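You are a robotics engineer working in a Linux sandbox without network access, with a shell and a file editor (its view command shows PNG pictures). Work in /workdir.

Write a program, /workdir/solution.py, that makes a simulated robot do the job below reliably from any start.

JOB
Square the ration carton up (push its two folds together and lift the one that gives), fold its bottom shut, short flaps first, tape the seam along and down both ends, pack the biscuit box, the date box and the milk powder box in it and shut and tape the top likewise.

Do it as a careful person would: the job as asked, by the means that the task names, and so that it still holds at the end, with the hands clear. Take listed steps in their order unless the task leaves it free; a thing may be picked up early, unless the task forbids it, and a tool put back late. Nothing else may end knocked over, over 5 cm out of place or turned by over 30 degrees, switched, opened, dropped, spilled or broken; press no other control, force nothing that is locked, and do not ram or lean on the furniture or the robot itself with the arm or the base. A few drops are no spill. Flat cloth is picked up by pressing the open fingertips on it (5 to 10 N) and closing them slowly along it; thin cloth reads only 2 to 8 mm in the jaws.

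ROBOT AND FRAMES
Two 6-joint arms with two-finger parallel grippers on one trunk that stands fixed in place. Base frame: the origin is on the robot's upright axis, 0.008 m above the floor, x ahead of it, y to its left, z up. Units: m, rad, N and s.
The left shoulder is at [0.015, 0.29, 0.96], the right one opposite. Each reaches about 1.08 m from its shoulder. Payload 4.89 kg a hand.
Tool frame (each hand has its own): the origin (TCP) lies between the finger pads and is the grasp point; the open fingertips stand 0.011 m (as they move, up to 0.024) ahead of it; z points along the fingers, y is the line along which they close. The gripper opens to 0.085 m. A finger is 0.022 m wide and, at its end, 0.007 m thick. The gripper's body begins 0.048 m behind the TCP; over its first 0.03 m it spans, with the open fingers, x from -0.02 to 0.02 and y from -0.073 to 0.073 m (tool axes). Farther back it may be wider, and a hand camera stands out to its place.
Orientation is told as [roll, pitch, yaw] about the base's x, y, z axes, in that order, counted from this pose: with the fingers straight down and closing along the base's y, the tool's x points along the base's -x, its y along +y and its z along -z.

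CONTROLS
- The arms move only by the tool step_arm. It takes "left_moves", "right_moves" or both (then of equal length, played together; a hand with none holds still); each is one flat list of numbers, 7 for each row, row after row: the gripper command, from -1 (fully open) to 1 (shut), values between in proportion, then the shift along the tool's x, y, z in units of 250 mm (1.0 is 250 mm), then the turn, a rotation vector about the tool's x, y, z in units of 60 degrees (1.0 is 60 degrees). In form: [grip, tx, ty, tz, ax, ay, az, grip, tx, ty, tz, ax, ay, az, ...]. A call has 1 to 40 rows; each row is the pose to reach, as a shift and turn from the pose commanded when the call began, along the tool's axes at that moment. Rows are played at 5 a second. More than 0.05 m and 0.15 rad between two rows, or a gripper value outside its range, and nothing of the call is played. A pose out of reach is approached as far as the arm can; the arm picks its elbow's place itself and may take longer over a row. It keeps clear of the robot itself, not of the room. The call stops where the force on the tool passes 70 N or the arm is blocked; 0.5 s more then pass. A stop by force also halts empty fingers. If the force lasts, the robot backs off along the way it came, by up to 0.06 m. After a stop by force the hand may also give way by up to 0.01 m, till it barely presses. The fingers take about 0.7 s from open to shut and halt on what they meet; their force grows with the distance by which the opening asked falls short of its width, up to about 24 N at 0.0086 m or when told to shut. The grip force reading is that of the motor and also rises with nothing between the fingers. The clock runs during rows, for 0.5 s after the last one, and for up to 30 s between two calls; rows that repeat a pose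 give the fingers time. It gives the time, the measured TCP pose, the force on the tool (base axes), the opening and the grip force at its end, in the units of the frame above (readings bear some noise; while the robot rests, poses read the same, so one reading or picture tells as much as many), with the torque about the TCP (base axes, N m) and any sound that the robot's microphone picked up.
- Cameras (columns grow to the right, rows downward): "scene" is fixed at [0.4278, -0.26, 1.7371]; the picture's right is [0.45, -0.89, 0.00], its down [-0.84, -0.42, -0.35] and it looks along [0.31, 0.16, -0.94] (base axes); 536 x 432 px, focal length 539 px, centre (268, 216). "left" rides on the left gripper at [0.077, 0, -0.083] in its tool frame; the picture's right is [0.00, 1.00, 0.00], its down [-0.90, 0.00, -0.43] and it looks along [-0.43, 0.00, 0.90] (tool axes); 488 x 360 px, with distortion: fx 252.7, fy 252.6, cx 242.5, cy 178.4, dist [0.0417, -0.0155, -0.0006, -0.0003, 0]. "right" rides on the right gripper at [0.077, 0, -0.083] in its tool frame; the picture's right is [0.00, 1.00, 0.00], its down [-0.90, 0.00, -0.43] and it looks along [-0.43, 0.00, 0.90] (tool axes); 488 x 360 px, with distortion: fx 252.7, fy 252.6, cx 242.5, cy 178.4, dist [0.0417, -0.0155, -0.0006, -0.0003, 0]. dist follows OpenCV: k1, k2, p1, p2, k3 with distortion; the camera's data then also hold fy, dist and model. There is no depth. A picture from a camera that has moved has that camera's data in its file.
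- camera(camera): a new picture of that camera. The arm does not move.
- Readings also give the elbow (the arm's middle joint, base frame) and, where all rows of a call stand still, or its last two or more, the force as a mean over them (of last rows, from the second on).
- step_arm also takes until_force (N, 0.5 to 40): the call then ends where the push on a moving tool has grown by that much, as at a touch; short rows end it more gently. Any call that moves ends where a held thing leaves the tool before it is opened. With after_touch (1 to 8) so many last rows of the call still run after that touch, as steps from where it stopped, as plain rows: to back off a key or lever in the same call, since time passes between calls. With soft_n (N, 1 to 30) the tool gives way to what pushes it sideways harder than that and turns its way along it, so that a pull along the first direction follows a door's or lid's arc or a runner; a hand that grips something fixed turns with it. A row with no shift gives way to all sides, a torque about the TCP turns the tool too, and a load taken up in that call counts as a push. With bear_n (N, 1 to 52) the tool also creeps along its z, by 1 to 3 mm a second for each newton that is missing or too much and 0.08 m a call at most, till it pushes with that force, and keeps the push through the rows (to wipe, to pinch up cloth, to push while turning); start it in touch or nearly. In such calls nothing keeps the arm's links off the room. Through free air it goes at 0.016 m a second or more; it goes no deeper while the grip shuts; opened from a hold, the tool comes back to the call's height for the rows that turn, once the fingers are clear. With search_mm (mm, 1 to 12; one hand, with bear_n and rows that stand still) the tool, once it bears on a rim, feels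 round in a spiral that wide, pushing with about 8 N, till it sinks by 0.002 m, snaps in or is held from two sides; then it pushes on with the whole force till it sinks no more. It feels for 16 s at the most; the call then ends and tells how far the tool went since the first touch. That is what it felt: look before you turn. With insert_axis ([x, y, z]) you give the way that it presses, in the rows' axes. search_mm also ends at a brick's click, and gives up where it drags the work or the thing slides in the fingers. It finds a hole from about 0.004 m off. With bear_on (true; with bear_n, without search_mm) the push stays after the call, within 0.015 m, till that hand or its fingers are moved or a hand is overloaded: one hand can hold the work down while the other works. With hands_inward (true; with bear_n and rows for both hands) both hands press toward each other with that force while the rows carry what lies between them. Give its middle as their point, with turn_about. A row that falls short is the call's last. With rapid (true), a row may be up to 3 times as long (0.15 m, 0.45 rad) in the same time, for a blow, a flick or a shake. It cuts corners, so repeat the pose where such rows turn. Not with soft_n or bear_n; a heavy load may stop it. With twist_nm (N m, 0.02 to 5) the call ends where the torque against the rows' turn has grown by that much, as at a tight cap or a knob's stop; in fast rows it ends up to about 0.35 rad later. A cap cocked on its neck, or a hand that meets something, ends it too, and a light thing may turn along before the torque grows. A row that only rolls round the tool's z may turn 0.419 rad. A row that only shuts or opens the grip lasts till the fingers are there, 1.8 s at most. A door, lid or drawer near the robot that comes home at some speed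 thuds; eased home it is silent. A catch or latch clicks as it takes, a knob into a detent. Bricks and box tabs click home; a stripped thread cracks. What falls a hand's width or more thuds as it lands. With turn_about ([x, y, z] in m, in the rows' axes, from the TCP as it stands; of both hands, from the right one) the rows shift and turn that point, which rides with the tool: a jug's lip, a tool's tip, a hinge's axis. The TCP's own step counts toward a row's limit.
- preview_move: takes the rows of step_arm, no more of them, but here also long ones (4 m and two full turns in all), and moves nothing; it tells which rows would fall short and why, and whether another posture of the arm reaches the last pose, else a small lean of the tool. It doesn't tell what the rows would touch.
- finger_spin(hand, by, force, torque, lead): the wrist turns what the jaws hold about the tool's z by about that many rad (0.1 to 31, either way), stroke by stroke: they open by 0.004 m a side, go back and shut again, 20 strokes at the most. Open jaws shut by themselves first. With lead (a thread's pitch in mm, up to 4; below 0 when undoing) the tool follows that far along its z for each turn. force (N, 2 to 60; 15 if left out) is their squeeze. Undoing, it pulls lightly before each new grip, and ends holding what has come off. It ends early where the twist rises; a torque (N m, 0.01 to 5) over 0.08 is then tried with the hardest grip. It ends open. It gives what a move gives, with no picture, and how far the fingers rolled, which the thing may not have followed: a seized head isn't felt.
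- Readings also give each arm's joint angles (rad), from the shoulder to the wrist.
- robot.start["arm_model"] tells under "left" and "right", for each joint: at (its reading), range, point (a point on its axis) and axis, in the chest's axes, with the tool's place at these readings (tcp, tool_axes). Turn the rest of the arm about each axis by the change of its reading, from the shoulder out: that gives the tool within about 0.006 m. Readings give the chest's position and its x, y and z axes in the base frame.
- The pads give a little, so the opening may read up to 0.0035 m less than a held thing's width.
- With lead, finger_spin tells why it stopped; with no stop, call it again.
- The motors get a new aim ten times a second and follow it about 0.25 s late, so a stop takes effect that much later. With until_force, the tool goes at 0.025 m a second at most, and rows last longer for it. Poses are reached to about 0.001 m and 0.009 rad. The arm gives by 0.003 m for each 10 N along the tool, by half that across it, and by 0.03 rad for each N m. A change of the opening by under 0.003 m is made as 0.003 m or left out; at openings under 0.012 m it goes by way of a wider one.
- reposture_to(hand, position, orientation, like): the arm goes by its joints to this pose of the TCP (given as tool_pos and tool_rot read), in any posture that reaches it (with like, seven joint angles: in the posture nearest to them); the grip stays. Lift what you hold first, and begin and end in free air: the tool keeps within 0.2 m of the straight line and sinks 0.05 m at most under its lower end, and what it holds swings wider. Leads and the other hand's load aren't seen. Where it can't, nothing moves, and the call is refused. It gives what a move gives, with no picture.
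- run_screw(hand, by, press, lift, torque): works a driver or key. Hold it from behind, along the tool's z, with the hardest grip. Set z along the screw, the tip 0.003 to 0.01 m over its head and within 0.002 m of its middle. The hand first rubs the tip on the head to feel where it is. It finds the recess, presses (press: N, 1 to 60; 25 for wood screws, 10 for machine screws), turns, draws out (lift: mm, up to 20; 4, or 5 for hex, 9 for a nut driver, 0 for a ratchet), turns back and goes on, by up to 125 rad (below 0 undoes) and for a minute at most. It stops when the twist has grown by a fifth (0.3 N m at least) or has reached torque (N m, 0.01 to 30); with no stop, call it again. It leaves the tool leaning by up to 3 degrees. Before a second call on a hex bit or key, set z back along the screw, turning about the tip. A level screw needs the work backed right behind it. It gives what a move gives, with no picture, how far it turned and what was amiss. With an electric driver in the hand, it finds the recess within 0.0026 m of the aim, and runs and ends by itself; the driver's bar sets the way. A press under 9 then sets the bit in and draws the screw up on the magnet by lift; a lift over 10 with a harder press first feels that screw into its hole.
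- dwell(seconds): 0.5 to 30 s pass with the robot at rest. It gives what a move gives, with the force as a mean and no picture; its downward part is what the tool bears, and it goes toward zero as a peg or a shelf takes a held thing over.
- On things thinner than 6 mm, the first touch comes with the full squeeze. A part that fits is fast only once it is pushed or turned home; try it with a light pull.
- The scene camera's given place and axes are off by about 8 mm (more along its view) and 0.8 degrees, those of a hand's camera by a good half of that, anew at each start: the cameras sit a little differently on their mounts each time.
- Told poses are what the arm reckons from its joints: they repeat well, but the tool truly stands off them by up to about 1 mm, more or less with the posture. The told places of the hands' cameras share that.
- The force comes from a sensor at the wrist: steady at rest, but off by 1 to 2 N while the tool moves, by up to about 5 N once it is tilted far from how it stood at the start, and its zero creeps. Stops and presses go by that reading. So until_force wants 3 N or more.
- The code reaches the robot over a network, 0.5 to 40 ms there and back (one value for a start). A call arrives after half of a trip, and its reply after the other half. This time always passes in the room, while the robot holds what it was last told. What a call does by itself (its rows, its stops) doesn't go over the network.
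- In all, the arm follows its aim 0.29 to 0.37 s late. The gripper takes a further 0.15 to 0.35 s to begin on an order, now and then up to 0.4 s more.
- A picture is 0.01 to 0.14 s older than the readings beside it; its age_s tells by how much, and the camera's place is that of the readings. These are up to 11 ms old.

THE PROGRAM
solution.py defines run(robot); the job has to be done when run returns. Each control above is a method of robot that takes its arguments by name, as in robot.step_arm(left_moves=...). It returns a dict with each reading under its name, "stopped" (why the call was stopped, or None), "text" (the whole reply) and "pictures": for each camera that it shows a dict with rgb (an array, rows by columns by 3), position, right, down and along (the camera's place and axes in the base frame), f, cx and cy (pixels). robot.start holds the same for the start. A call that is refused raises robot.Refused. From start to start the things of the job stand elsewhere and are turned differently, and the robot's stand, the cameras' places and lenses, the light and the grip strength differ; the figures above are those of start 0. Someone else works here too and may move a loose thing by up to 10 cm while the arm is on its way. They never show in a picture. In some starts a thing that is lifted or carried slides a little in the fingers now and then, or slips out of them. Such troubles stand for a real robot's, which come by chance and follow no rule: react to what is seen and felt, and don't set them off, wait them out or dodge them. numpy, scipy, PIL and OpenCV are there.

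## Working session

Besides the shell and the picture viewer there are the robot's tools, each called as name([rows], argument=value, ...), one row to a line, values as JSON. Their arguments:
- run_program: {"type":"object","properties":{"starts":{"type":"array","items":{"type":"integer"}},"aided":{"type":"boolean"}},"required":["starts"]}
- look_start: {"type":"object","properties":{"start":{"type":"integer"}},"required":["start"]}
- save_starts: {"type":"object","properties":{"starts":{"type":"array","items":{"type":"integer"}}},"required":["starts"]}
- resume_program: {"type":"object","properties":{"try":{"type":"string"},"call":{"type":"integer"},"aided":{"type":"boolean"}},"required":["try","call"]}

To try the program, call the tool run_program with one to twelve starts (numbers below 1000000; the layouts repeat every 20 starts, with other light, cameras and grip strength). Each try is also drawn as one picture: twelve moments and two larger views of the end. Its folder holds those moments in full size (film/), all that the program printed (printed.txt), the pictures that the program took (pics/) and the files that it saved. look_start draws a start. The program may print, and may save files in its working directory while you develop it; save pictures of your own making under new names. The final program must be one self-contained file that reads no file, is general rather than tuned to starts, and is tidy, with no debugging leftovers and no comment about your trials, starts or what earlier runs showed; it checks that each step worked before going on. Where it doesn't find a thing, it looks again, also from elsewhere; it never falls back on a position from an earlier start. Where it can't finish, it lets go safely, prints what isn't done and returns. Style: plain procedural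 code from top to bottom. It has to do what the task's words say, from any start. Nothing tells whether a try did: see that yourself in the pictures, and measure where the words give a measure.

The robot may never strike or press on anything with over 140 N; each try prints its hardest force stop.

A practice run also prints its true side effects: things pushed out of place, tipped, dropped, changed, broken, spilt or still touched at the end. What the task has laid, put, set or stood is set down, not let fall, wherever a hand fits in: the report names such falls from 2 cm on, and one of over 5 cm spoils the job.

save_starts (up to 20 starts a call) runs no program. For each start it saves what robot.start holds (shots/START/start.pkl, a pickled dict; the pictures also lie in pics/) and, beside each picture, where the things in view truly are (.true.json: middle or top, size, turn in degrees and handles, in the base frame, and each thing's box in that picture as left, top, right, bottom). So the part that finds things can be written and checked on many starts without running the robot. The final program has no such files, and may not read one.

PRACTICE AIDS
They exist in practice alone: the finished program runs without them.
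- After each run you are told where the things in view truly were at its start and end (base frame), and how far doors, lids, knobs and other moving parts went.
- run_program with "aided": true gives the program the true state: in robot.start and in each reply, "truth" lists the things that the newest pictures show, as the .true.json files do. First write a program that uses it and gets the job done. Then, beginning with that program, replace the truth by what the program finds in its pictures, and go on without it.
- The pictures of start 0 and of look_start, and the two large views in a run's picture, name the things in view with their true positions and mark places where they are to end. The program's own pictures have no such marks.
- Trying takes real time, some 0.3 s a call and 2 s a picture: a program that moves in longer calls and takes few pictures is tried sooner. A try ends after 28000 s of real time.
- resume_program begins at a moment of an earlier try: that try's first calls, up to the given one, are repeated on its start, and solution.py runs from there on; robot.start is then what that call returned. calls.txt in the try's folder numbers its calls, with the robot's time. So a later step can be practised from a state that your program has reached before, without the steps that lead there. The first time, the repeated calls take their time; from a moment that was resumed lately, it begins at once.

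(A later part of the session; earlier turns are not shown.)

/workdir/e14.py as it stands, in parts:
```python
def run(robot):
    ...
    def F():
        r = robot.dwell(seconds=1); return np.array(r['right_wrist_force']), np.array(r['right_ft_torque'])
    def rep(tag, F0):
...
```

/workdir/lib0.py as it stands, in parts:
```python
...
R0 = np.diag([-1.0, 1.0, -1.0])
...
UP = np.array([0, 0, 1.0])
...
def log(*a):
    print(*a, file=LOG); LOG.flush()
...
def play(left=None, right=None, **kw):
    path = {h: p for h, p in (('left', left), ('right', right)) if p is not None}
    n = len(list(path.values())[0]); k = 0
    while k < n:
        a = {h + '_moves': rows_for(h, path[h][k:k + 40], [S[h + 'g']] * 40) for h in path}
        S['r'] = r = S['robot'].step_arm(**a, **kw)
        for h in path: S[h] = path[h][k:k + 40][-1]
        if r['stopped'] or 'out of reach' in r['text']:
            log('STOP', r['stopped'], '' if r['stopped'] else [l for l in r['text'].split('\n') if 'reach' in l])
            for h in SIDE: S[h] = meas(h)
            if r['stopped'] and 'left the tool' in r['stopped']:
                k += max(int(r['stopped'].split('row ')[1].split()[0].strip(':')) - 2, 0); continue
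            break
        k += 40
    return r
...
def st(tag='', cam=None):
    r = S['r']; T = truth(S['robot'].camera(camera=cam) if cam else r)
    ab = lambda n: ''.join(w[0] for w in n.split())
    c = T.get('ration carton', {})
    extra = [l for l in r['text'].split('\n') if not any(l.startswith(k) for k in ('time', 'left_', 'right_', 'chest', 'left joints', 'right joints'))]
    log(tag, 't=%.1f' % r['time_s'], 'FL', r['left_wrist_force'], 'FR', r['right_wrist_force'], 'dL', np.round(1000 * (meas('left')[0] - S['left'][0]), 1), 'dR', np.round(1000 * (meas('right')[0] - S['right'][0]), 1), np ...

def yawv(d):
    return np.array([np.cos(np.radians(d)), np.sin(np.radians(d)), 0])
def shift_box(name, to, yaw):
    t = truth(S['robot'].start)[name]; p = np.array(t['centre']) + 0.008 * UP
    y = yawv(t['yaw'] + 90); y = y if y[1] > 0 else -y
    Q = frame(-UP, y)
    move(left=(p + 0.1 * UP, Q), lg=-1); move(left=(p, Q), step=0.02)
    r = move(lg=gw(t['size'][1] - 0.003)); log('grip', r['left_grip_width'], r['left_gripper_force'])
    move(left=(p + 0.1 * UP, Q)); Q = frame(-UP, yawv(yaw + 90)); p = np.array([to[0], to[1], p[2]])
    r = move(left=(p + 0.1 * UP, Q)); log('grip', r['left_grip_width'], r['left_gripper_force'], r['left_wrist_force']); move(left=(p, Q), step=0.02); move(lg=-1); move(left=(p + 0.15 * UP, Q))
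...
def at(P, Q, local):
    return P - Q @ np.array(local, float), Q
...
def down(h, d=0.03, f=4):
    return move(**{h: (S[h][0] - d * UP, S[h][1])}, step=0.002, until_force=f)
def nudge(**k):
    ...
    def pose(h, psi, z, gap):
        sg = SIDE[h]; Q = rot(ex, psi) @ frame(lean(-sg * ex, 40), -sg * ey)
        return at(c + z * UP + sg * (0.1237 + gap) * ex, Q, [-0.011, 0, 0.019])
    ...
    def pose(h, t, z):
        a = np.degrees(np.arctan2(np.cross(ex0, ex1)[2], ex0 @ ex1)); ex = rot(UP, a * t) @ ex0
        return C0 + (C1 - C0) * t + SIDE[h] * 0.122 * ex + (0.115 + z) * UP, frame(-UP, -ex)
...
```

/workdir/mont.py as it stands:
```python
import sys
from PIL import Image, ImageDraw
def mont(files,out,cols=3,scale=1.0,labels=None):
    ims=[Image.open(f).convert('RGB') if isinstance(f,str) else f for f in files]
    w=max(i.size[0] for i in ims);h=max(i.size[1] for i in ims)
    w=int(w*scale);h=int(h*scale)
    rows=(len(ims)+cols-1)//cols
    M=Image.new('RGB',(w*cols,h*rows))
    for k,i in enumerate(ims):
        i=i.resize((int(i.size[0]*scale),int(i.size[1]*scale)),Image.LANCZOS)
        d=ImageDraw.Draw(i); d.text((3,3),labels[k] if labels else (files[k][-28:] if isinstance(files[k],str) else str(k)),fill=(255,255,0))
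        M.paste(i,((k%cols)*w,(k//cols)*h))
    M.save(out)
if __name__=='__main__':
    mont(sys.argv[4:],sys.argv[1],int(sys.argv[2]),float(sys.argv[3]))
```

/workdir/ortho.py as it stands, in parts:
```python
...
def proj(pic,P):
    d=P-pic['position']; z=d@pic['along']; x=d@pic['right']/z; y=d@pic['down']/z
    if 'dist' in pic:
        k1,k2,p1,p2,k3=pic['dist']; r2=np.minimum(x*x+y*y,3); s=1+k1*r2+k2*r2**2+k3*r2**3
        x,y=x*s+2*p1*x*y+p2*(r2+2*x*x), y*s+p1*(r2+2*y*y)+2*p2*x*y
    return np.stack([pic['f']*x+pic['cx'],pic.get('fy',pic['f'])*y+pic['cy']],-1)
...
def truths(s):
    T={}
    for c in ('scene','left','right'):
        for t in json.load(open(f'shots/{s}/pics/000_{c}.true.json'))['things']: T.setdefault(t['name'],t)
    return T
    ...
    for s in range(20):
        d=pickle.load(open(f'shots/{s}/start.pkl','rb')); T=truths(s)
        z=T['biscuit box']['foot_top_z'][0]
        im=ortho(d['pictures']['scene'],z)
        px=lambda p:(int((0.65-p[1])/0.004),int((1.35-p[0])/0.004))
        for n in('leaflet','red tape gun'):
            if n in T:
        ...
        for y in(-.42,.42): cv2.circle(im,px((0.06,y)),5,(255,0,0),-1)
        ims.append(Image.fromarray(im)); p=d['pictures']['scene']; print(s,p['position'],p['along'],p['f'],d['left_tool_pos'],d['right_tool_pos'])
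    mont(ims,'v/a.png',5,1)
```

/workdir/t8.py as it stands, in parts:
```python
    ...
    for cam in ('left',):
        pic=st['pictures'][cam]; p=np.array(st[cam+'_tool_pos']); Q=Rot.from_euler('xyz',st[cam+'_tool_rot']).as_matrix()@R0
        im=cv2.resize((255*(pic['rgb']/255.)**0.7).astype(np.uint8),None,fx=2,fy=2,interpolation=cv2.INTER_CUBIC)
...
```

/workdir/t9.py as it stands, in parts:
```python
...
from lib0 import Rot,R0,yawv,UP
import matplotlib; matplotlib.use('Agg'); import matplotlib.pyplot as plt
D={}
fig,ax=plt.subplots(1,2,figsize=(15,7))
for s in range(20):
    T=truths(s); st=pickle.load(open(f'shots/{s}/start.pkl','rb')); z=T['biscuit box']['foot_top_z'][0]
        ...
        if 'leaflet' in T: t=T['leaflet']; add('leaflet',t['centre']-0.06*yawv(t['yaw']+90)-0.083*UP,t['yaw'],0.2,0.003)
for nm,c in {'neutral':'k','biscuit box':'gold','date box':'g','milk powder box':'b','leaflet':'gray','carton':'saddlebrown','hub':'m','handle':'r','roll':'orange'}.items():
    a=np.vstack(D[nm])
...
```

View /workdir/v/a.png

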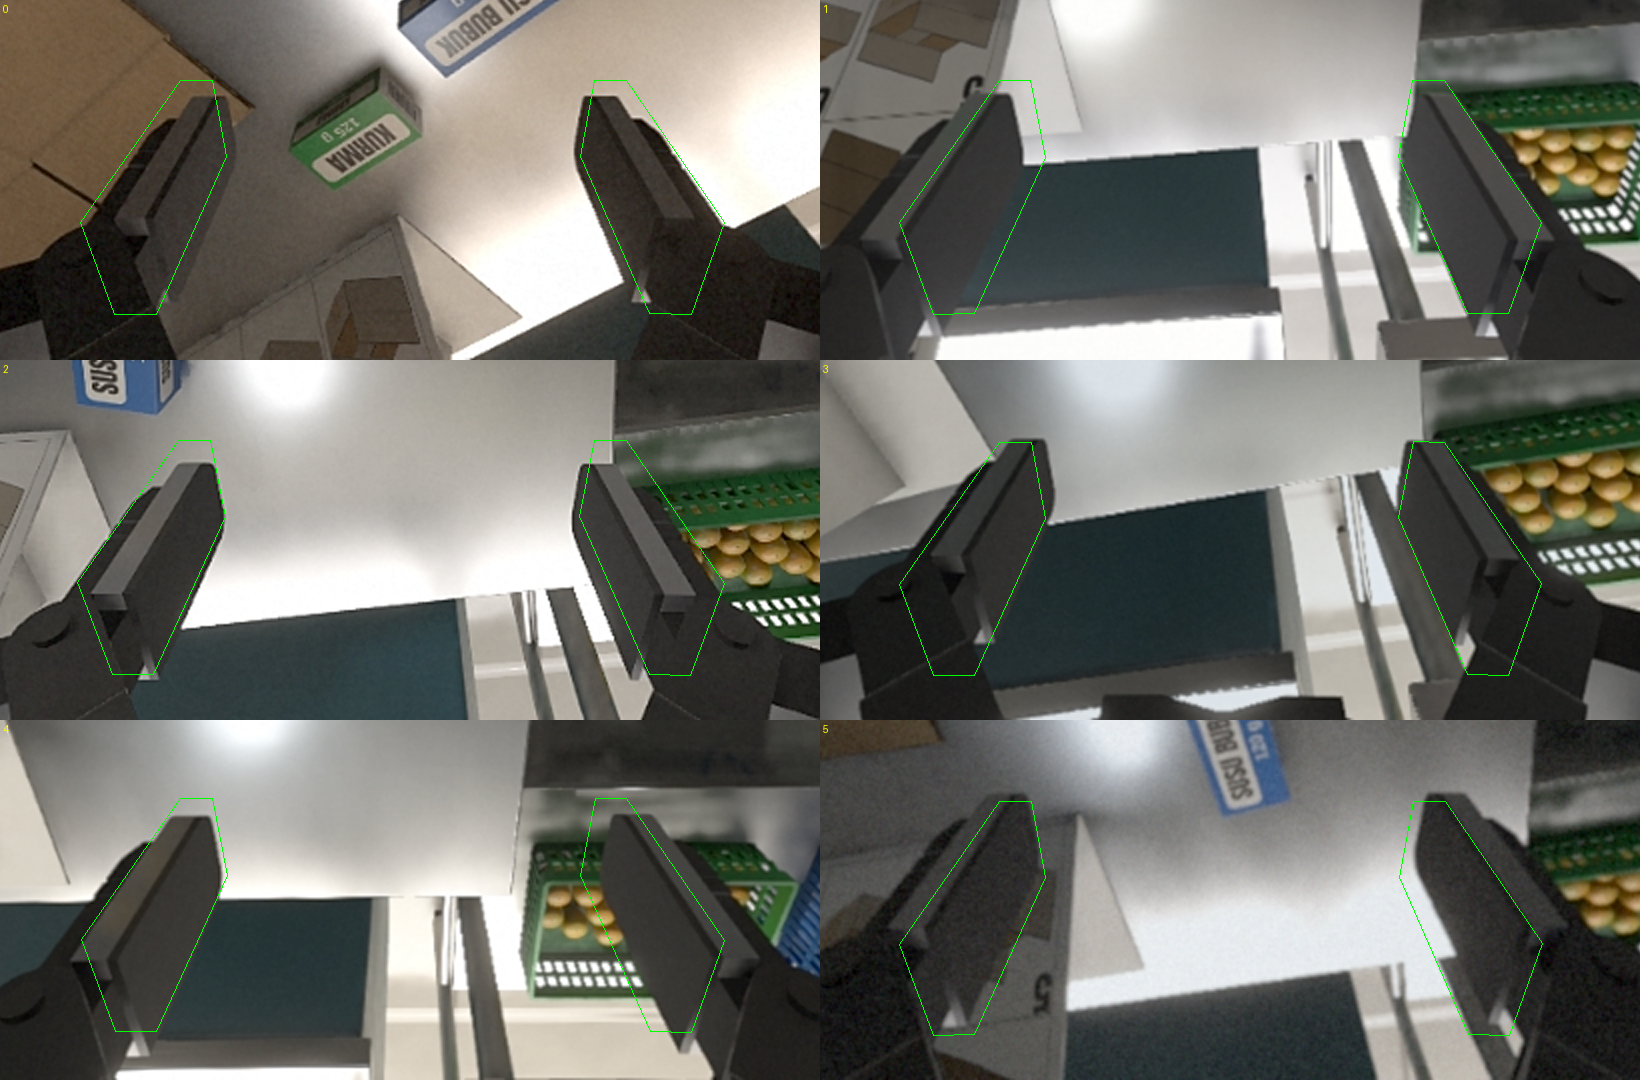

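```bash
cd /workdir; rm v/a.png; python3 - <<'EOF'
s=open('t9.py').read()
s=s.replace("import matplotlib; matplotlib.use('Agg'); import matplotlib.pyplot as plt\n","from PIL import ImageColor\n").replace("fig,ax=plt.subplots(1,2,figsize=(15,7))\n","")
s=s[:s.index("for nm,c in {'neutral'")]+'''
im=np.full((900,750,3),255,np.uint8); px=lambda a:(int(300+300*a[0]),int(660-300*a[1]))
for g in np.arange(-1,2.3,0.2):
    cv2.line(im,px((g,-1)),px((g,3)),(220,)*3); cv2.line(im,px((-1,g)),px((2,g)),(220,)*3)
    cv2.putText(im,'%.1f'%g,px((g,-0.75)),0,0.35,(0,0,0)); cv2.putText(im,'%.1f'%g,px((-1,g)),0,0.35,(0,0,0))
for nm,c in {'biscuit box':'gold','date box':'green','milk powder box':'blue','leaflet':'gray','carton':'saddlebrown','hub':'magenta','handle':'red','roll':'cyan','neutral':'black'}.items():
    for a in np.vstack(D[nm]): cv2.circle(im,px(a),1,ImageColor.getrgb(c),-1)
Image.fromarray(im).save('v/a.png')
'''
open('t9.py','w').write(s)
EOF
python3 t9.py
```

```text
(no output)
```

View /workdir/v/a.png

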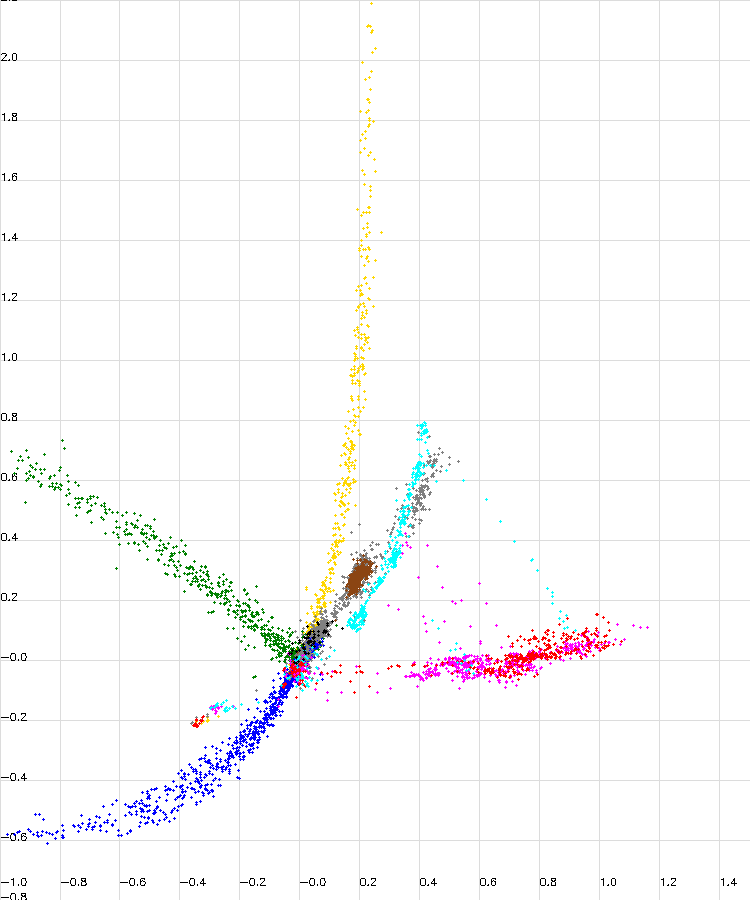

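```bash
cd /workdir; cat > t10.py <<'EOF'
from ortho import *
from lib0 import Rot,R0,yawv,UP
A=[]
for s in range(20):
    T=truths(s); st=pickle.load(open(f'shots/{s}/start.pkl','rb'))
    if 'leaflet' not in T: continue
    t=T['leaflet']; ex=yawv(t['yaw']); ey=np.cross(UP,ex); c=np.array(t['centre']); c[2]=t['foot_top_z'][0]; f=c-0.0965*ey
    X,V=np.meshgrid(np.arange(-.25,.25,.001),np.arange(1.1,-.1,-.003))
    pic=st['pictures']['scene']; uv=proj(pic,f+X[...,None]*ex+V[...,None]*(0.19*ey+0.265*UP)).astype(np.float32)
    A.append(cv2.remap(pic['rgb'].astype(np.float32),uv[...,0],uv[...,1],cv2.INTER_LINEAR,borderValue=(np.nan,)*3))
im=np.nan_to_num(np.nanmedian(A,0)); im=(255*(im/255)**0.6).astype(np.uint8)
for v in np.arange(0,1.01,.1): cv2.putText(im,'%.1f-'%v,(0,int((1.1-v)/.003)+4),0,0.4,(255,0,0))
for x in np.arange(-.2,.21,.05): cv2.line(im,(int(250+1000*x),380),(int(250+1000*x),399),(255,0,0))
Image.fromarray(im).save('v/a.png')
EOF
python3 t10.py 2>/dev/null
```

```text
(no output)
```

View /workdir/v/a.png

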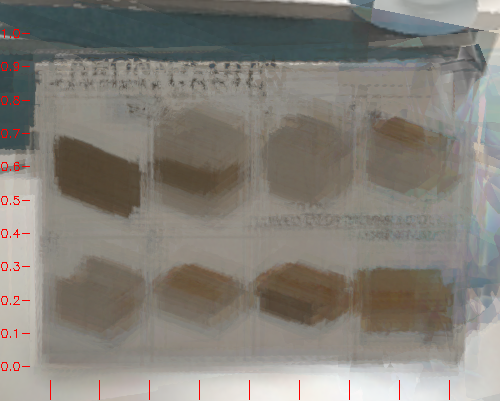

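```bash
cd /workdir; cat > p1.py <<'EOF'
"""Square the ration carton up, shut and tape its bottom, pack three boxes, shut and tape its top.

A pose is a pair (TCP position, matrix of the tool's axes). A thing on the table is a block:
a dict of its foot's middle 'at', the level direction 'axis' of its length, and its 'size'.
"""
import itertools
import re

import cv2
import numpy as np
from scipy.spatial.transform import Rotation

UP = np.array([0.0, 0.0, 1.0])
SIDE = {'left': -1.0, 'right': 1.0}
JOINT_RANGE = np.array([[-2.967, 2.967], [-1.658, 1.954], [0.2, 2.862], [-1.151, 4.764], [0.2, 2.94], [-3.054, 3.054]])
CAMERA_ON_TOOL = np.array([0.077, 0.0, -0.083])
ROUGH_TABLE_HEIGHT = 0.74

# The carton: half lengths between its walls, and its outline in each way that it stands.
HALF_LENGTH, HALF_WIDTH, HALF_BOARD = 0.122, 0.087, 0.002
FLAT = (0.414, 0.272, 0.008)
TUBE = (0.248, 0.268, 0.177)
BOTTOM_OPEN = (0.248, 0.178, 0.271)
BOTTOM_SHUT = (0.248, 0.178, 0.189)
ON_END = (0.186, 0.178, 0.247)
TOP_OPEN = (0.248, 0.178, 0.187)
TOP_SHUT = (0.248, 0.178, 0.106)
BOXES = {'biscuit box': (0.12, 0.05, 0.036), 'milk powder box': (0.11, 0.052, 0.04), 'date box': (0.09, 0.054, 0.032)}

# The tape gun's axes: toward its roller, toward its roll, along the roll's axle. Places count from the roller.
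GUN_SIZE = (0.307, 0.125, 0.058)
GUN_MIDDLE = np.array([-0.1415, 0.0505, -0.029])
GUN_HUB = np.array([-0.1065, 0.0595, 0.025])
GUN_HANDLE = np.array([-0.232, 0.033, 0.016])
GUN_GRIP = np.array([-0.192, 0.033, 0.003])
GUN_UPRIGHT, GUN_LEANING = -5, 55

S = {}
THINGS = {}


# ---------------------------------------------------------------- geometry

def unit(v):
    return np.asarray(v, float) / np.linalg.norm(v)


def level(v):
    return unit([v[0], v[1], 0.0])


def turn(axis, degrees):
    return Rotation.from_rotvec(unit(axis) * np.radians(degrees)).as_matrix()


def heading(degrees):
    return np.array([np.cos(np.radians(degrees)), np.sin(np.radians(degrees)), 0.0])


def leftward(v):
    return np.array([-v[1], v[0], 0.0])


def angle_from(a, b):
    return np.degrees(np.arctan2(leftward(a) @ b, a @ b))


def lean(toward, degrees):
    """Straight down, leant toward a level direction."""
    return -UP * np.cos(np.radians(degrees)) + level(toward) * np.sin(np.radians(degrees))


def frame(z, y):
    z = unit(z)
    y = unit(y - z * (y @ z))
    return np.column_stack([np.cross(y, z), y, z])


def placed(point, axes, local):
    """The pose that puts this point of the tool at a point of the room."""
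    return point - axes @ np.array(local, float), axes


def shifted(pose, by):
    return pose[0] + by, pose[1]


def resting(point, axes, normal, opening=0.0):
    """The pose with the fingertips just touching a plane, their middle over the point."""
    n = np.abs(axes.T @ normal)
    return placed(point + normal * (0.011 * n[0] + (opening / 2 + 0.007) * n[1]), axes, [0, 0, 0.024])


def block(at, axis, size):
    return {'at': np.array([at[0], at[1], S['table']]), 'axis': axis, 'size': size}


def block_axes(thing):
    return np.column_stack([thing['axis'], leftward(thing['axis']), UP])


def footprint(thing):
    grid = np.array(list(itertools.product(np.linspace(-0.5, 0.5, 9), np.linspace(-0.5, 0.5, 7), [0])))
    return thing['at'] + (grid * thing['size']) @ block_axes(thing).T


def distance(points, thing):
    """How far points lie outside a block; below zero inside it."""
    local = (points - thing['at']) @ block_axes(thing)
    length, width, height = thing['size']
    beyond = np.stack([abs(local[..., 0]) - length / 2, abs(local[..., 1]) - width / 2, local[..., 2] - height], -1)
    return np.linalg.norm(np.maximum(beyond, 0), axis=-1) + np.minimum(beyond.max(-1), 0)


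def leaflet_distance(points):
    """The same for the leaflet, whose face leans back from its foot."""
    leaflet = THINGS['leaflet']
    local = (points - leaflet['at']) @ block_axes(leaflet)
    return np.maximum(distance(points, leaflet), 0.5 * local[..., 2] - 0.866 * (local[..., 1] + leaflet['size'][1] / 2))


GUN_TO_TOOL = frame(lean(heading(0), 48), heading(-90))


# ---------------------------------------------------------------- the arms' reach and bulk

def shoulder(hand):
    return np.array([0.06, -0.42 * SIDE[hand], 0.96])


def joints(hand, pose):
    """The joint angles for a pose in the arm's usual posture, or None."""
    side, z = SIDE[hand], pose[1][:, 2]
    wrist = pose[0] - 0.242 * z - shoulder(hand)
    radius = np.hypot(wrist[0], wrist[1])
    if radius < 0.16:
        return None
    swing = np.arctan2(wrist[1], wrist[0]) - side * np.arcsin(0.134 / radius)
    ahead = heading(np.degrees(swing))
    link = unit(np.cross(z, leftward(ahead)))
    out, up = (wrist - 0.1 * link) @ ahead, wrist[2] - 0.1 * link[2]
    cosine = (out ** 2 + up ** 2 - 0.425 ** 2 - 0.392 ** 2) / (2 * 0.425 * 0.392)
    if abs(cosine) > 1:
        return None
    elbow = np.arccos(cosine)
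    lift = np.arctan2(out, up) - np.arctan2(0.392 * np.sin(elbow), 0.425 + 0.392 * cosine)
    bend = (lift + elbow + np.arctan2(link[2], link @ ahead) + 1.33) % (2 * np.pi) - 1.33
    tilt = np.arccos(np.clip(side * z @ leftward(ahead), -1, 1))
    roll = side * np.arctan2(np.cross(-link, pose[1][:, 0]) @ z, -link @ pose[1][:, 0])
    return np.array([side * swing, lift, elbow, bend, tilt, roll])


def balls(a, b, radius, count):
    return np.column_stack([np.linspace(a, b, count), np.full(count, radius)])


def arm_balls(hand, pose, load=None):
    """The arm, and the fingers or their load if named, as rows of x, y, z, radius; None out of reach."""
    q = joints(hand, pose)
    if q is None or (q < JOINT_RANGE[:, 0] + 0.06).any() or (q > JOINT_RANGE[:, 1] - 0.06).any():
        return None
    p, (x, y, z) = pose[0], pose[1].T
    ahead = heading(np.degrees(SIDE[hand] * q[0]))
    aside = SIDE[hand] * leftward(ahead)
    elbow = shoulder(hand) + 0.425 * (np.sin(q[1]) * ahead + np.cos(q[1]) * UP)
    forearm = elbow + 0.392 * (np.sin(q[1] + q[2]) * ahead + np.cos(q[1] + q[2]) * UP)
    camera = p + pose[1] @ CAMERA_ON_TOOL
    parts = [balls(shoulder(hand) + 0.138 * aside, elbow + 0.138 * aside, 0.055, 8), balls(elbow, forearm, 0.042, 9),
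             balls(forearm - 0.013 * aside, forearm + 0.134 * aside, 0.046, 4),
             balls(p - 0.262 * z, p - 0.11 * z, 0.046, 5),
             balls(p - 0.055 * z - 0.05 * y, p - 0.055 * z + 0.05 * y, 0.022, 4), balls(camera, camera, 0.02, 1)]
    if load:
        parts.append(balls(p + 0.005 * z - 0.04 * y, p + 0.005 * z + 0.04 * y, 0.015, 4))
    if load in BOXES:
        parts.append(balls(p - 0.04 * x, p + 0.04 * x, 0.035, 3))
    if load == 'tape gun':
        places = p + (np.array([[0, 0, 0], [-0.28, 0.033, 0], GUN_HUB * [1, 1, 0]]) - GUN_GRIP) @ GUN_TO_TOOL @ pose[1].T
        parts += [balls(places[0], places[1], 0.028, 8), balls(places[2], places[2], 0.062, 1)]
    return np.vstack(parts)


def balls_apart(a, b):
    return (np.linalg.norm(a[:, None, :3] - b[None, :, :3], axis=2) - a[:, None, 3] - b[None, :, 3]).min()


def room(hand, pose, load=None, others=(), other_arm=None):
    """The arm's least distance from the table, the robot's stand and mast, the leaflet and the others given."""
    arm = arm_balls(hand, pose, load)
    if arm is None:
        return -1.0
    points = arm[:, :3]
    gaps = [points[:, 2] - S['table'], np.maximum(points[:, 0] - 0.18, points[:, 2] - 0.8),
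            np.hypot(points[:, 0] + 0.13, points[:, 1]) - 0.08, leaflet_distance(points)]
    least = (np.min(gaps + [distance(points, thing) for thing in others], axis=0) - arm[:, 3]).min()
    return least if other_arm is None else min(least, balls_apart(arm, other_arm))


# ---------------------------------------------------------------- moving

def require(condition, trouble):
    if not condition:
        raise RuntimeError(trouble)


def measured(hand):
    reply = S['reply']
    axes = Rotation.from_euler('xyz', reply[hand + '_tool_rot']).as_matrix() @ np.diag([-1.0, 1.0, -1.0])
    return np.array(reply[hand + '_tool_pos']), axes


def felt():
    return {hand: np.array(S['reply'][hand + '_wrist_force']) for hand in SIDE}


def rows(hand, poses):
    start, axes = S[hand]
    numbers = []
    for position, orientation in poses:
        numbers += [1 - 2 * S['opening'][hand] / 0.085, *(axes.T @ (position - start) / 0.25),
                    *(Rotation.from_matrix(axes.T @ orientation).as_rotvec() / np.radians(60))]
    return [float(number) for number in numbers]


def play(paths, until_force=None):
    """Move each hand through its list of poses. Tells whether a touch ended the move."""
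    options = {'until_force': until_force} if until_force else {}
    done = 0
    while done < len(next(iter(paths.values()))):
        part = {hand: poses[done:done + 40] for hand, poses in paths.items()}
        reply = S['reply'] = S['robot'].step_arm(**{hand + '_moves': rows(hand, part[hand]) for hand in part}, **options)
        S['heard'] += re.findall(r'\w+', ' '.join(re.findall(r'heard: (.*)', reply['text'])))
        stop = reply['stopped']
        for hand in SIDE:
            if stop or hand + ' hand out of reach' in reply['text']:
                S[hand] = measured(hand)
            elif hand in part:
                S[hand] = part[hand][-1]
        if not stop:
            require(all(np.linalg.norm(S[h][0] - part[h][-1][0]) < 0.01 for h in part), 'a pose was out of reach')
            done += 40
        elif 'left the tool' in stop:
            done += max(int(re.search(r'row (\d+)', stop).group(1)) - 2, 0)
        else:
            require(until_force and 'limit' not in stop and 'blocked' not in stop, stop)
            return True
        for hand, load in S['load'].items():
            if load and not holding(hand):
                S['load'][hand] = None
                raise RuntimeError('the %s slipped out of the fingers' % load)
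    return False


def holding(hand):
    width, force = S['reply'][hand + '_grip_width'], S['reply'][hand + '_gripper_force']
    return force > 2 if S['opening'][hand] > 0 else width > 0.0015


def move(goals, step=0.04, until_force=None):
    """Move each hand straight to its pose, by at most this step a row."""
    turns = {hand: Rotation.from_matrix(S[hand][1].T @ goal[1]).as_rotvec() for hand, goal in goals.items()}
    count = 1 + int(max(max(np.linalg.norm(goals[h][0] - S[h][0]) / step, np.linalg.norm(turns[h]) / 0.13) for h in goals))
    return play({h: [(S[h][0] + (goals[h][0] - S[h][0]) * t, S[h][1] @ Rotation.from_rotvec(turns[h] * t).as_matrix())
                     for t in np.arange(1, count + 1) / count] for h in goals}, until_force)


def nudge(shifts, step=0.04, until_force=None):
    return move({hand: shifted(S[hand], by) for hand, by in shifts.items()}, step, until_force)


def grip(openings):
    S['opening'].update(openings)
    play({hand: [S[hand]] for hand in openings})


def touch_down(hand, depth, force=4):
    return nudge({hand: -depth * UP}, 0.002, force)


def press(ways, force, free, reach=0.025):
    """Creep the hands along their ways till they push with this force over their reading in free air."""
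    gone = 0.0
    for _ in range(25):
        missing = force - np.mean([(free[hand] - felt()[hand]) @ way for hand, way in ways.items()])
        if abs(missing) < 0.6 + 0.06 * force:
            return
        step = np.clip(missing * 0.0003, -0.004, 0.004)
        gone += step
        require(abs(gone) < reach, 'a hand did not find the surface that it was to press on')
        nudge({hand: way * step for hand, way in ways.items()})


def leg(hand, start, goal):
    """Poses on a straight line, with the last joint rolling evenly within its range."""
    ends = joints(hand, start), joints(hand, goal)
    if ends[0] is None or ends[1] is None:
        return None
    pivot = np.cross(start[1][:, 2], goal[1][:, 2]) + 1e-9
    tilt = np.arctan2(np.linalg.norm(pivot), start[1][:, 2] @ goal[1][:, 2])
    spin = tilt + abs(ends[1][5] - ends[0][5]) + abs(ends[1][0] - ends[0][0])
    count = 1 + int(max(np.linalg.norm(goal[0] - start[0]) / 0.035, spin / 0.11))
    poses = [start]
    for t in np.arange(1, count + 1) / count:
        position, axes = start[0] + (goal[0] - start[0]) * t, turn(pivot, np.degrees(tilt) * t) @ start[1]
        q = joints(hand, (position, axes))
        if q is None:
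            return None
        axes = axes @ turn(UP, np.degrees(SIDE[hand] * (ends[0][5] + (ends[1][5] - ends[0][5]) * t - q[5])))
        if Rotation.from_matrix(poses[-1][1].T @ axes).magnitude() > 0.148:
            return None
        poses.append((position, axes))
    return poses[1:]


def home(hand):
    return np.array([0.42, -0.05 - 0.5 * SIDE[hand], 1.2]), frame(-UP, heading(90))


def go(hand, goal):
    """Travel through free air, by the first of some routes that keeps clear of everything."""
    start, other = S[hand], 'left' if hand == 'right' else 'right'
    around = (S['load'][hand] or 'fingers', [THINGS[n] for n in THINGS if n not in ('leaflet', *S['load'].values())],
              arm_balls(other, S[other], S['load'][other] or 'fingers'))
    wanted = min(0.03, room(hand, start, *around), room(hand, goal, *around)) - 0.004
    routes = [[]]
    for height in S['table'] + np.array([0.16, 0.26, 0.36, 0.46, 0.56]):
        a, b = (shifted(pose, max(height - pose[0][2], 0.01) * UP) for pose in (start, goal))
        routes += [[a], [b], [a, b]]
    routes += [route[:1] + [home(hand)] + route[1:] for route in routes]
    best, best_room = None, min(wanted, 0.0) - 0.004
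    for route in routes:
        legs = [leg(hand, a, b) for a, b in zip([start] + route, route + [goal])]
        if all(legs):
            path = sum(legs, [])
            least = min(room(hand, pose, *around) for pose in path)
            if least > best_room:
                best, best_room = path, least
            if least >= wanted:
                break
    require(best, 'no clear way for the %s hand' % hand)
    play({hand: best + [goal]})
    if np.linalg.norm(measured(hand)[0] - goal[0]) > 0.0015:
        S[hand] = measured(hand)[0], goal[1]
        move({hand: goal})


def go_home(*hands):
    for hand in hands:
        if np.linalg.norm(S[hand][0] - home(hand)[0]) > 0.01:
            go(hand, home(hand))


# ---------------------------------------------------------------- seeing

def picture(camera):
    """A new picture, with its brightness and its tint (log red over green, green over blue) freed of the cast."""
    pic = dict(S['robot'].camera(camera=camera)['pictures'][camera])
    if camera in S['mount']:
        pic['position'] = pic['position'] + measured(camera)[1] @ S['mount'][camera]
    logs = np.log(cv2.GaussianBlur(pic['rgb'].astype(np.float32), (0, 0), 0.8) + 8)
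    tint = logs[..., :2] - logs[..., 1:]
    if camera not in S['cast']:
        lit = tint[(pic['rgb'].max(2) > 50) & (pic['rgb'].max(2) < 245)]
        S['cast'][camera] = np.zeros(2)
        for spread in (0.25, 0.12, 0.08):
            S['cast'][camera] = np.median(lit[np.linalg.norm(lit - S['cast'][camera], axis=1) < spread], axis=0)
    pic['tint'], pic['light'] = tint - S['cast'][camera], logs[..., 0].copy()
    return pic


def project(pic, points):
    d = points - pic['position']
    depth = np.maximum(d @ pic['along'], 1e-3)
    x, y = d @ pic['right'] / depth, d @ pic['down'] / depth
    if 'dist' in pic:
        k1, k2, p1, p2, k3 = pic['dist']
        r2 = np.minimum(x * x + y * y, 2.5)
        radial = 1 + r2 * (k1 + r2 * (k2 + r2 * k3))
        x, y = x * radial + 2 * p1 * x * y + p2 * (r2 + 2 * x * x), y * radial + p1 * (r2 + 2 * y * y) + 2 * p2 * x * y
    return pic['f'] * x + pic['cx'], pic.get('fy', pic['f']) * y + pic['cy']


def sample(pic, image, points):
    """The image's values where a two-way array of points shows in the picture; zero outside it."""
    u, v = (np.clip(w, -9, 9999).astype(np.float32) for w in project(pic, points))
    return cv2.remap(image.astype(np.float32), u, v, cv2.INTER_LINEAR)


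def plane(middle, axis, half, cell):
    """A level grid of points; its columns run along the axis."""
    marks = np.arange(-int(half / cell), int(half / cell) + 1) * cell
    return middle + marks[None, :, None] * axis + marks[:, None, None] * leftward(axis)


def colour(pic, name):
    """Where the picture has a thing's colour, from 0 to 1. A box's white label counts as the box."""
    a, b = pic['tint'][..., 0], pic['tint'][..., 1]
    if name == 'carton':
        return np.clip((a + b - 0.16) / 0.2, 0, 1) * ((b < 2.8 * a) & (b > 0.6 * a))
    if name == 'tape gun':
        return (a > 0.25) & (b < 0.45 * a)
    mask = {'biscuit box': (b > 0.42) & (b > 3 * abs(a)), 'date box': (a < -0.15) & (b > 0.1),
            'milk powder box': (a < -0.12) & (b < -0.2) & (b < 0.45 * a - 0.1)}[name].astype(np.uint8)
    mask = cv2.morphologyEx(mask, cv2.MORPH_CLOSE, np.ones((5, 5), np.uint8))
    for contour in cv2.findContours(mask, cv2.RETR_EXTERNAL, cv2.CHAIN_APPROX_SIMPLE)[0]:
        cv2.fillConvexPoly(mask, cv2.convexHull(contour), 1)
    return mask


def fit_outline(pic, mask, guess, reach, spread, foot=0.0):
    """The block near the guess whose outline fits the mask best, with a 'fit' from 0 to 1.

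    A place belongs to the block's footprint if the mask covers it both at the foot's and at the top's height.
    """
    length, width, height = guess['size']
    coarse = min(width / 10, 0.008)
    best = guess
    for cell, within, angles in ((coarse, reach, np.arange(-spread, spread + 1, 5)),
                                 (coarse / 5, 2 * coarse, np.arange(-4, 4.1, 0.5) if spread else [0])):
        around, best = best, {'fit': -np.inf}
        for angle in angles:
            axis = turn(UP, angle) @ around['axis']
            points = plane(block(around['at'], axis, None)['at'], axis, within + length / 2 + 4 * coarse, cell)
            cover = np.minimum(sample(pic, mask, points + foot * UP), sample(pic, mask, points + height * UP))
            cover = cv2.GaussianBlur(cover, (0, 0), 0.4 * coarse / cell)
            shapes = [tuple(int((side + 3 * ring * coarse) / cell) | 1 for side in (length, width)) for ring in (-1, 0, 1)]
            sums = [cv2.boxFilter(cover, -1, shape, normalize=False, borderType=cv2.BORDER_CONSTANT) for shape in shapes]
            areas = np.prod(shapes, axis=1)
            fit = (sums[1] - sums[0]) / (areas[1] - areas[0]) - (sums[2] - sums[1]) / (areas[2] - areas[1])
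            fit[np.linalg.norm((points - around['at'])[..., :2], axis=-1) > within] = -1
            peak = np.unravel_index(fit.argmax(), fit.shape)
            if fit[peak] > best['fit']:
                best = dict(block(points[peak], axis, guess['size']), fit=fit[peak])
    return best


def see_hub(pic, near, reach):
    disc = block(near, heading(0), (0.066, 0.066, 0.054))
    return fit_outline(pic, colour(pic, 'tape gun'), disc, reach, 0, foot=0.054)


def see_gun(pic, near, reach):
    """The gun, from the red hub of its roll and its red handle."""
    hub = see_hub(pic, near, reach)
    mask = colour(pic, 'tape gun')
    angles = np.arange(0, 360, 0.5)
    grid = GUN_HANDLE - GUN_HUB + list(itertools.product(np.linspace(-0.04, 0.05, 10), np.linspace(-0.014, 0.014, 9), [0]))
    cover = sample(pic, mask, np.array([hub['at'] + 0.054 * UP + grid @ turn(UP, a).T for a in angles])).mean(1)
    weights = np.maximum(cover - 0.5 * cover.max(), 1e-9) * (np.cos(np.radians(angles - angles[cover.argmax()])) > 0.9)
    gun = block(hub['at'], unit(weights @ [heading(a) for a in angles]), GUN_SIZE)
    gun['at'] += block_axes(gun) @ ((GUN_MIDDLE - GUN_HUB) * [1, 1, 0])
    return dict(gun, fit=min(hub['fit'] + 0.1, cover.max()))


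def see(pic, name, guess, reach):
    """The thing as this picture shows it within reach of the guess, or None."""
    if name == 'tape gun':
        found = see_gun(pic, guess['at'], reach + 0.04)
    elif name == 'carton':
        found = fit_outline(pic, colour(pic, name), guess, reach, 40 if guess['size'] == ON_END else 85)
    else:
        length, width, height = BOXES[name]
        flat, on_side = (fit_outline(pic, colour(pic, name), dict(guess, size=size), reach, 90)
                         for size in ((length, width, height), (length, height, width)))
        found = on_side if on_side['fit'] > flat['fit'] + 0.1 else flat
    return found if found['fit'] > 0.3 else None


def see_leaflet(pics, carton):
    """The leaflet, from its two rows of four brown drawings on blank paper."""
    drawings = list(itertools.product([-0.153, -0.051, 0.051, 0.153], [0.22, 0.63]))
    paper = list(itertools.product([-0.153, -0.051, 0.051, 0.153], [0.03, 0.43])) + \
        list(itertools.product([-0.25, 0.25], [0.22, 0.63]))
    masks = [cv2.GaussianBlur(np.clip(pic['tint'].min(2) / 0.15, 0, 1), (0, 0), 3) for pic in pics]
    feet = plane(carton['at'] + 0.25 * heading(0), heading(0), 0.45, 0.008)
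    best = {'fit': 0}
    for angle in np.arange(-145, -34, 2):
        axis = heading(angle)
        slope = 0.15 * leftward(axis) + 0.265 * UP
        brown, blank = ([np.max([sample(p, m, feet + x * axis + v * slope) for p, m in zip(pics, masks)], axis=0)
                         for x, v in spots] for spots in (drawings, paper))
        fit = (np.mean(brown, axis=0) - np.mean(blank, axis=0)) * (distance(feet, carton) > 0)
        peak = np.unravel_index(fit.argmax(), fit.shape)
        if fit[peak] > best['fit']:
            best = dict(block(feet[peak] + 0.0965 * leftward(axis), axis, (0.42, 0.193, 0.265)), fit=fit[peak])
    return best if best['fit'] > 0.3 else None


def edge_lengths(pic, points):
    """For each row of a grid on the table, over how many cells a straight edge runs along it and is in view."""
    light = sample(pic, pic['light'], points)
    shown = cv2.erode(sample(pic, np.ones_like(pic['light']), points), np.ones((5, 5))) > 0.99
    across, along = (cv2.blur(cv2.Sobel(light, -1, *order), (9, 1)) / 8 for order in ((0, 1), (1, 0)))
    sharp = abs(across) > 1.6 * cv2.blur(abs(across), (1, 11)) + 0.004
    edge = cv2.dilate((sharp & (abs(across) > 3 * abs(along))).astype(np.uint8), np.ones((2, 1)))
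    return (edge * shown).sum(1), shown.sum(1)


def see_table(pics):
    """The table's top as a block: out from the things on it to the first long edge, or as far as it is in view."""
    cell, half = 0.004, 0.9
    leaflet = THINGS['leaflet']
    middle = (THINGS['carton']['at'] + leaflet['at']) / 2
    places = np.array([thing['at'] for thing in THINGS.values()]) - middle

    def edge(out, width):
        first = (places @ out).max() + 0.02
        marks = np.arange(first, half, cell)
        points = middle + marks[:, None, None] * out + np.arange(-width, width, cell)[None, :, None] * leftward(out)
        lengths = np.array([edge_lengths(pic, points) for pic in pics])
        share = (lengths[:, 0] / np.maximum(lengths[:, 1], 0.3 / cell)).max(0)
        ends = (share > max(0.55, 0.8 * share.max())) | (lengths[:, 1].max(0) < 0.15 / cell) | (marks == marks[-1])
        return share.max(), marks[ends.argmax()]

    turns = [turn(UP, angle) @ leaflet['axis'] for angle in np.arange(-16, 16.1, 0.4)]
    right = max(turns, key=lambda axis: edge(-leftward(axis), 0.45)[0] + edge(leftward(axis), 0.6)[0])
    back = leftward(right)
    to_right, to_left, to_back, to_front = (edge(*way)[1] for way in ((right, 0.25), (-right, 0.25), (back, 0.6), (-back, 0.45)))
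    to_back = min(to_back, (footprint(leaflet) @ back).max() - middle @ back)
    centre = middle + right * (to_right - to_left) / 2 + back * (to_back - to_front) / 2
    return block(centre, right, (to_right + to_left, to_back + to_front, 1.0))


def calibrate(hand):
    """Find how the hand's camera sits on its mount, from where the open finger pads stand out dark in its picture."""
    pic, (position, axes) = picture(hand), measured(hand)
    rim = [([0.011, y, 0.0105], [1, 0, 0.7]) for y in np.linspace(0.0435, 0.048, 6)]
    rim += [([x, 0.0425, 0.0105], [0, -1, 0]) for x in np.linspace(-0.009, 0.009, 6)]
    rim += [([-0.011, 0.0425, z], [-0.5, -1, 0]) for z in np.linspace(-0.02, 0.008, 8)]
    outside, inside = (position + np.array([(point + sign * 0.0008 * unit(normal)) * [1, side, 1]
                                            for point, normal in rim for side in (-1, 1)]) @ axes.T for sign in (1, -1))
    offset = np.zeros(3)
    for marks in (np.arange(-14, 15) * 0.0012, np.arange(-8, 9) * 0.0003):
        tries = offset + list(itertools.product(marks, repeat=3))
        shifts = (tries @ axes.T)[:, None]
        contrast = sample(pic, pic['light'], outside - shifts) - sample(pic, pic['light'], inside - shifts)
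        score = np.tanh(contrast / 0.6).mean(1)
        offset = tries[score.argmax()]
    require(score.max() > 0.3, 'the %s camera does not show its fingers clearly' % hand)
    S['mount'][hand] = S['mount'].get(hand, 0) + offset
EOF
cat > t11.py <<'EOF'
import pickle, time, sys
from p1 import *
from ortho import truths, mont, Image
class R:
    def camera(self,camera): return st
ims=[]
for s in map(int,sys.argv[1:]):
    st=pickle.load(open(f'shots/{s}/start.pkl','rb')); T=truths(s); t0=time.time()
    S.update(robot=R(),reply=st,mount={},cast={},table=0.74); THINGS.clear()
    o=[]
    for h in SIDE:
        try: calibrate(h); o.append(str(np.round(S['mount'][h]*1000).astype(int)))
        except RuntimeError: o.append('cal?')
    pics=[picture(c) for c in ('scene','left','right')]
    g=block([0.65,-0.15],heading(-90),FLAT)
    for n in ('carton',*BOXES,'tape gun','leaflet'):
        f=see_leaflet(pics[:1],THINGS['carton']) if n=='leaflet' else next(filter(None,(see(p,n,g,0.7) for p in pics)),None)
        t=T.get({'carton':'ration carton','tape gun':'red tape gun'}.get(n,n))
        if f: THINGS[n]=f
        if f and t:
            c=np.array(t['centre'])+(0.085*heading(t['yaw']) if n=='carton' else 0)
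            o.append('%s %2.0f %3.0f %.2f'%(n[0],1000*np.linalg.norm((f['at']-c)[:2]),(angle_from(heading(t['yaw']),f['axis'])+90)%180-90,f['fit']))
        else: o.append(n[0]+(' ?      %.2f'%f['fit'] if f else ' NONE       '))
    tb=see_table(pics[:1]); print(s,' | '.join(o),'%.0fs'%(time.time()-t0))
    pickle.dump((dict(THINGS),tb),open(f'v/things{s}.pkl','wb'))
    im=(255*(pics[0]['rgb']/255.)**0.7).astype(np.uint8)
    for th in (tb,THINGS['leaflet']):
        P=th['at']+(np.array([[-.5,-.5,0],[.5,-.5,0],[.5,.5,0],[-.5,.5,0]])*th['size'])@block_axes(th).T
        cv2.polylines(im,[np.stack(project(pics[0],P),-1).astype(np.int32)],True,(255,0,0),2)
    Image.fromarray(im).save(f'v/tb{s:02d}.png')
EOF
nproc; seq 0 19 | OMP_NUM_THREADS=1 xargs -P 4 -n 5 python3 t11.py | sort -n; python3 mont.py v/a.png 5 0.6 v/tb*.png
```

```text
2
0 [ 6  0 -4] | [1 6 4] | c  1   0 0.60 | b  2   0 0.74 | m  4   2 0.35 | d  3  -1 0.74 | t ?      0.48 | l ?      0.81 12s
1 [-4  4  4] | [ 1  0 -4] | c 11   1 0.71 | b 14   1 0.68 | m 11   4 0.69 | d 12   1 0.71 | t  8  -8 0.74 | l 15  -2 0.70 10s
2 [ 5  0 -1] | [-1  0 -3] | c 28   0 0.52 | b 24  -0 0.77 | m 25  -0 0.77 | d 24   0 0.72 | t 33  -5 0.73 | l ?      0.84 11s
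3 [-6 -1  4] | [ 0  4 10] | c 20   0 0.67 | b 28   0 0.61 | m 19   2 0.71 | d 24   0 0.65 | t 23 -22 0.55 | l 32  -4 0.77 14s
4 [ 2 -2 -3] | [-4  1  3] | c ?      0.69 | b 19  -0 0.56 | m 16  -0 0.68 | d 16  -0 0.71 | t 24  -2 0.72 | l 29  -1 0.63 6s
5 [-5  3  6] | [0 1 0] | c 11   0 0.53 | b 13   0 0.75 | m 18   1 0.60 | d 10   0 0.76 | t 19 -18 0.71 | l 24   0 0.81 11s
6 [2 1 3] | [-1  2  1] | c  8   0 0.58 | b  6  -0 0.42 | m  7  -2 0.43 | d  5  -0 0.77 | t 13  -8 0.73 | l ?      0.84 13s
7 [ 0 -4 -1] | [-3 -3  1] | c ?      0.67 | b  4  -1 0.72 | m  7  -0 0.36 | d 10  -2 0.59 | t  9 -10 0.73 | l 37  -3 0.78 9s
8 [ 0  1 16] | [ 0 -1  1] | c 13   1 0.67 | b 11   1 0.76 | m  8  -1 0.67 | d  7   2 0.61 | t 20  -4 0.71 | l 28   3 0.82 7s
9 [ 6  1 -1] | [2 1 2] | c ?      0.65 | b  8   0 0.73 | m 11   1 0.74 | d 10   0 0.75 | t  9 -10 0.72 | l 20   1 0.84 10s
10 [-1  0  4] | [ 1 -2 -1] | c ?      0.54 | b 17   1 0.39 | m 21   0 0.71 | d 24   2 0.41 | t 74 -10 0.34 | l ?      0.83 12s
11 [ 3 -2  4] | [ 0 -1 -1] | c ?      0.65 | b 13  -1 0.68 | m 16   4 0.65 | d 13   1 0.73 | t 12  -6 0.66 | l 42   1 0.80 10s
12 [ 3 -1 -6] | [-1  0 -2] | c ?      0.57 | b 29   0 0.74 | m 30  -1 0.55 | d 32   1 0.72 | t NONE        | l 14   0 0.81 10s
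13 [ 15  11 -14] | [ 2 -2  3] | c 111 -90 0.30 | b  6   0 0.75 | m 16   0 0.59 | d 12   1 0.76 | t NONE        | l 12   0 0.73 11s
14 [1 1 8] | [ 2  3 -1] | c 19  -1 0.60 | b 22   0 0.75 | m 25  -2 0.74 | d 28  -1 0.70 | t 70  -6 0.38 | l 33  -3 0.77 6s
15 [ 2 -6  0] | [1 3 1] | c  7  -0 0.47 | b  2  -1 0.64 | m 13  -1 0.66 | d  1   2 0.72 | t  8  -5 0.66 | l 25   1 0.80 5s
16 [ 8 -5  6] | [ 2  0 -3] | c  2   0 0.64 | b  3   0 0.76 | m 11  -0 0.60 | d  3  -0 0.76 | t  2  -7 0.74 | l 31   2 0.76 8s
17 [8 2 1] | [ 9 -6 -8] | c  6   1 0.52 | b  8   0 0.77 | m  3   2 0.72 | d  5   2 0.74 | t NONE        | l 18   6 0.80 10s
18 [-1 -2  6] | [5 4 0] | c ?      0.71 | b  8   1 0.64 | m  7   0 0.61 | d  7  -0 0.56 | t 24 -34 0.46 | l 33   1 0.80 10s
19 [ 17  10 -14] | [6 6 1] | c 11   0 0.73 | b 16   0 0.74 | m 17   1 0.62 | d 16   1 0.65 | t NONE        | l 446   2 0.67 12s
```

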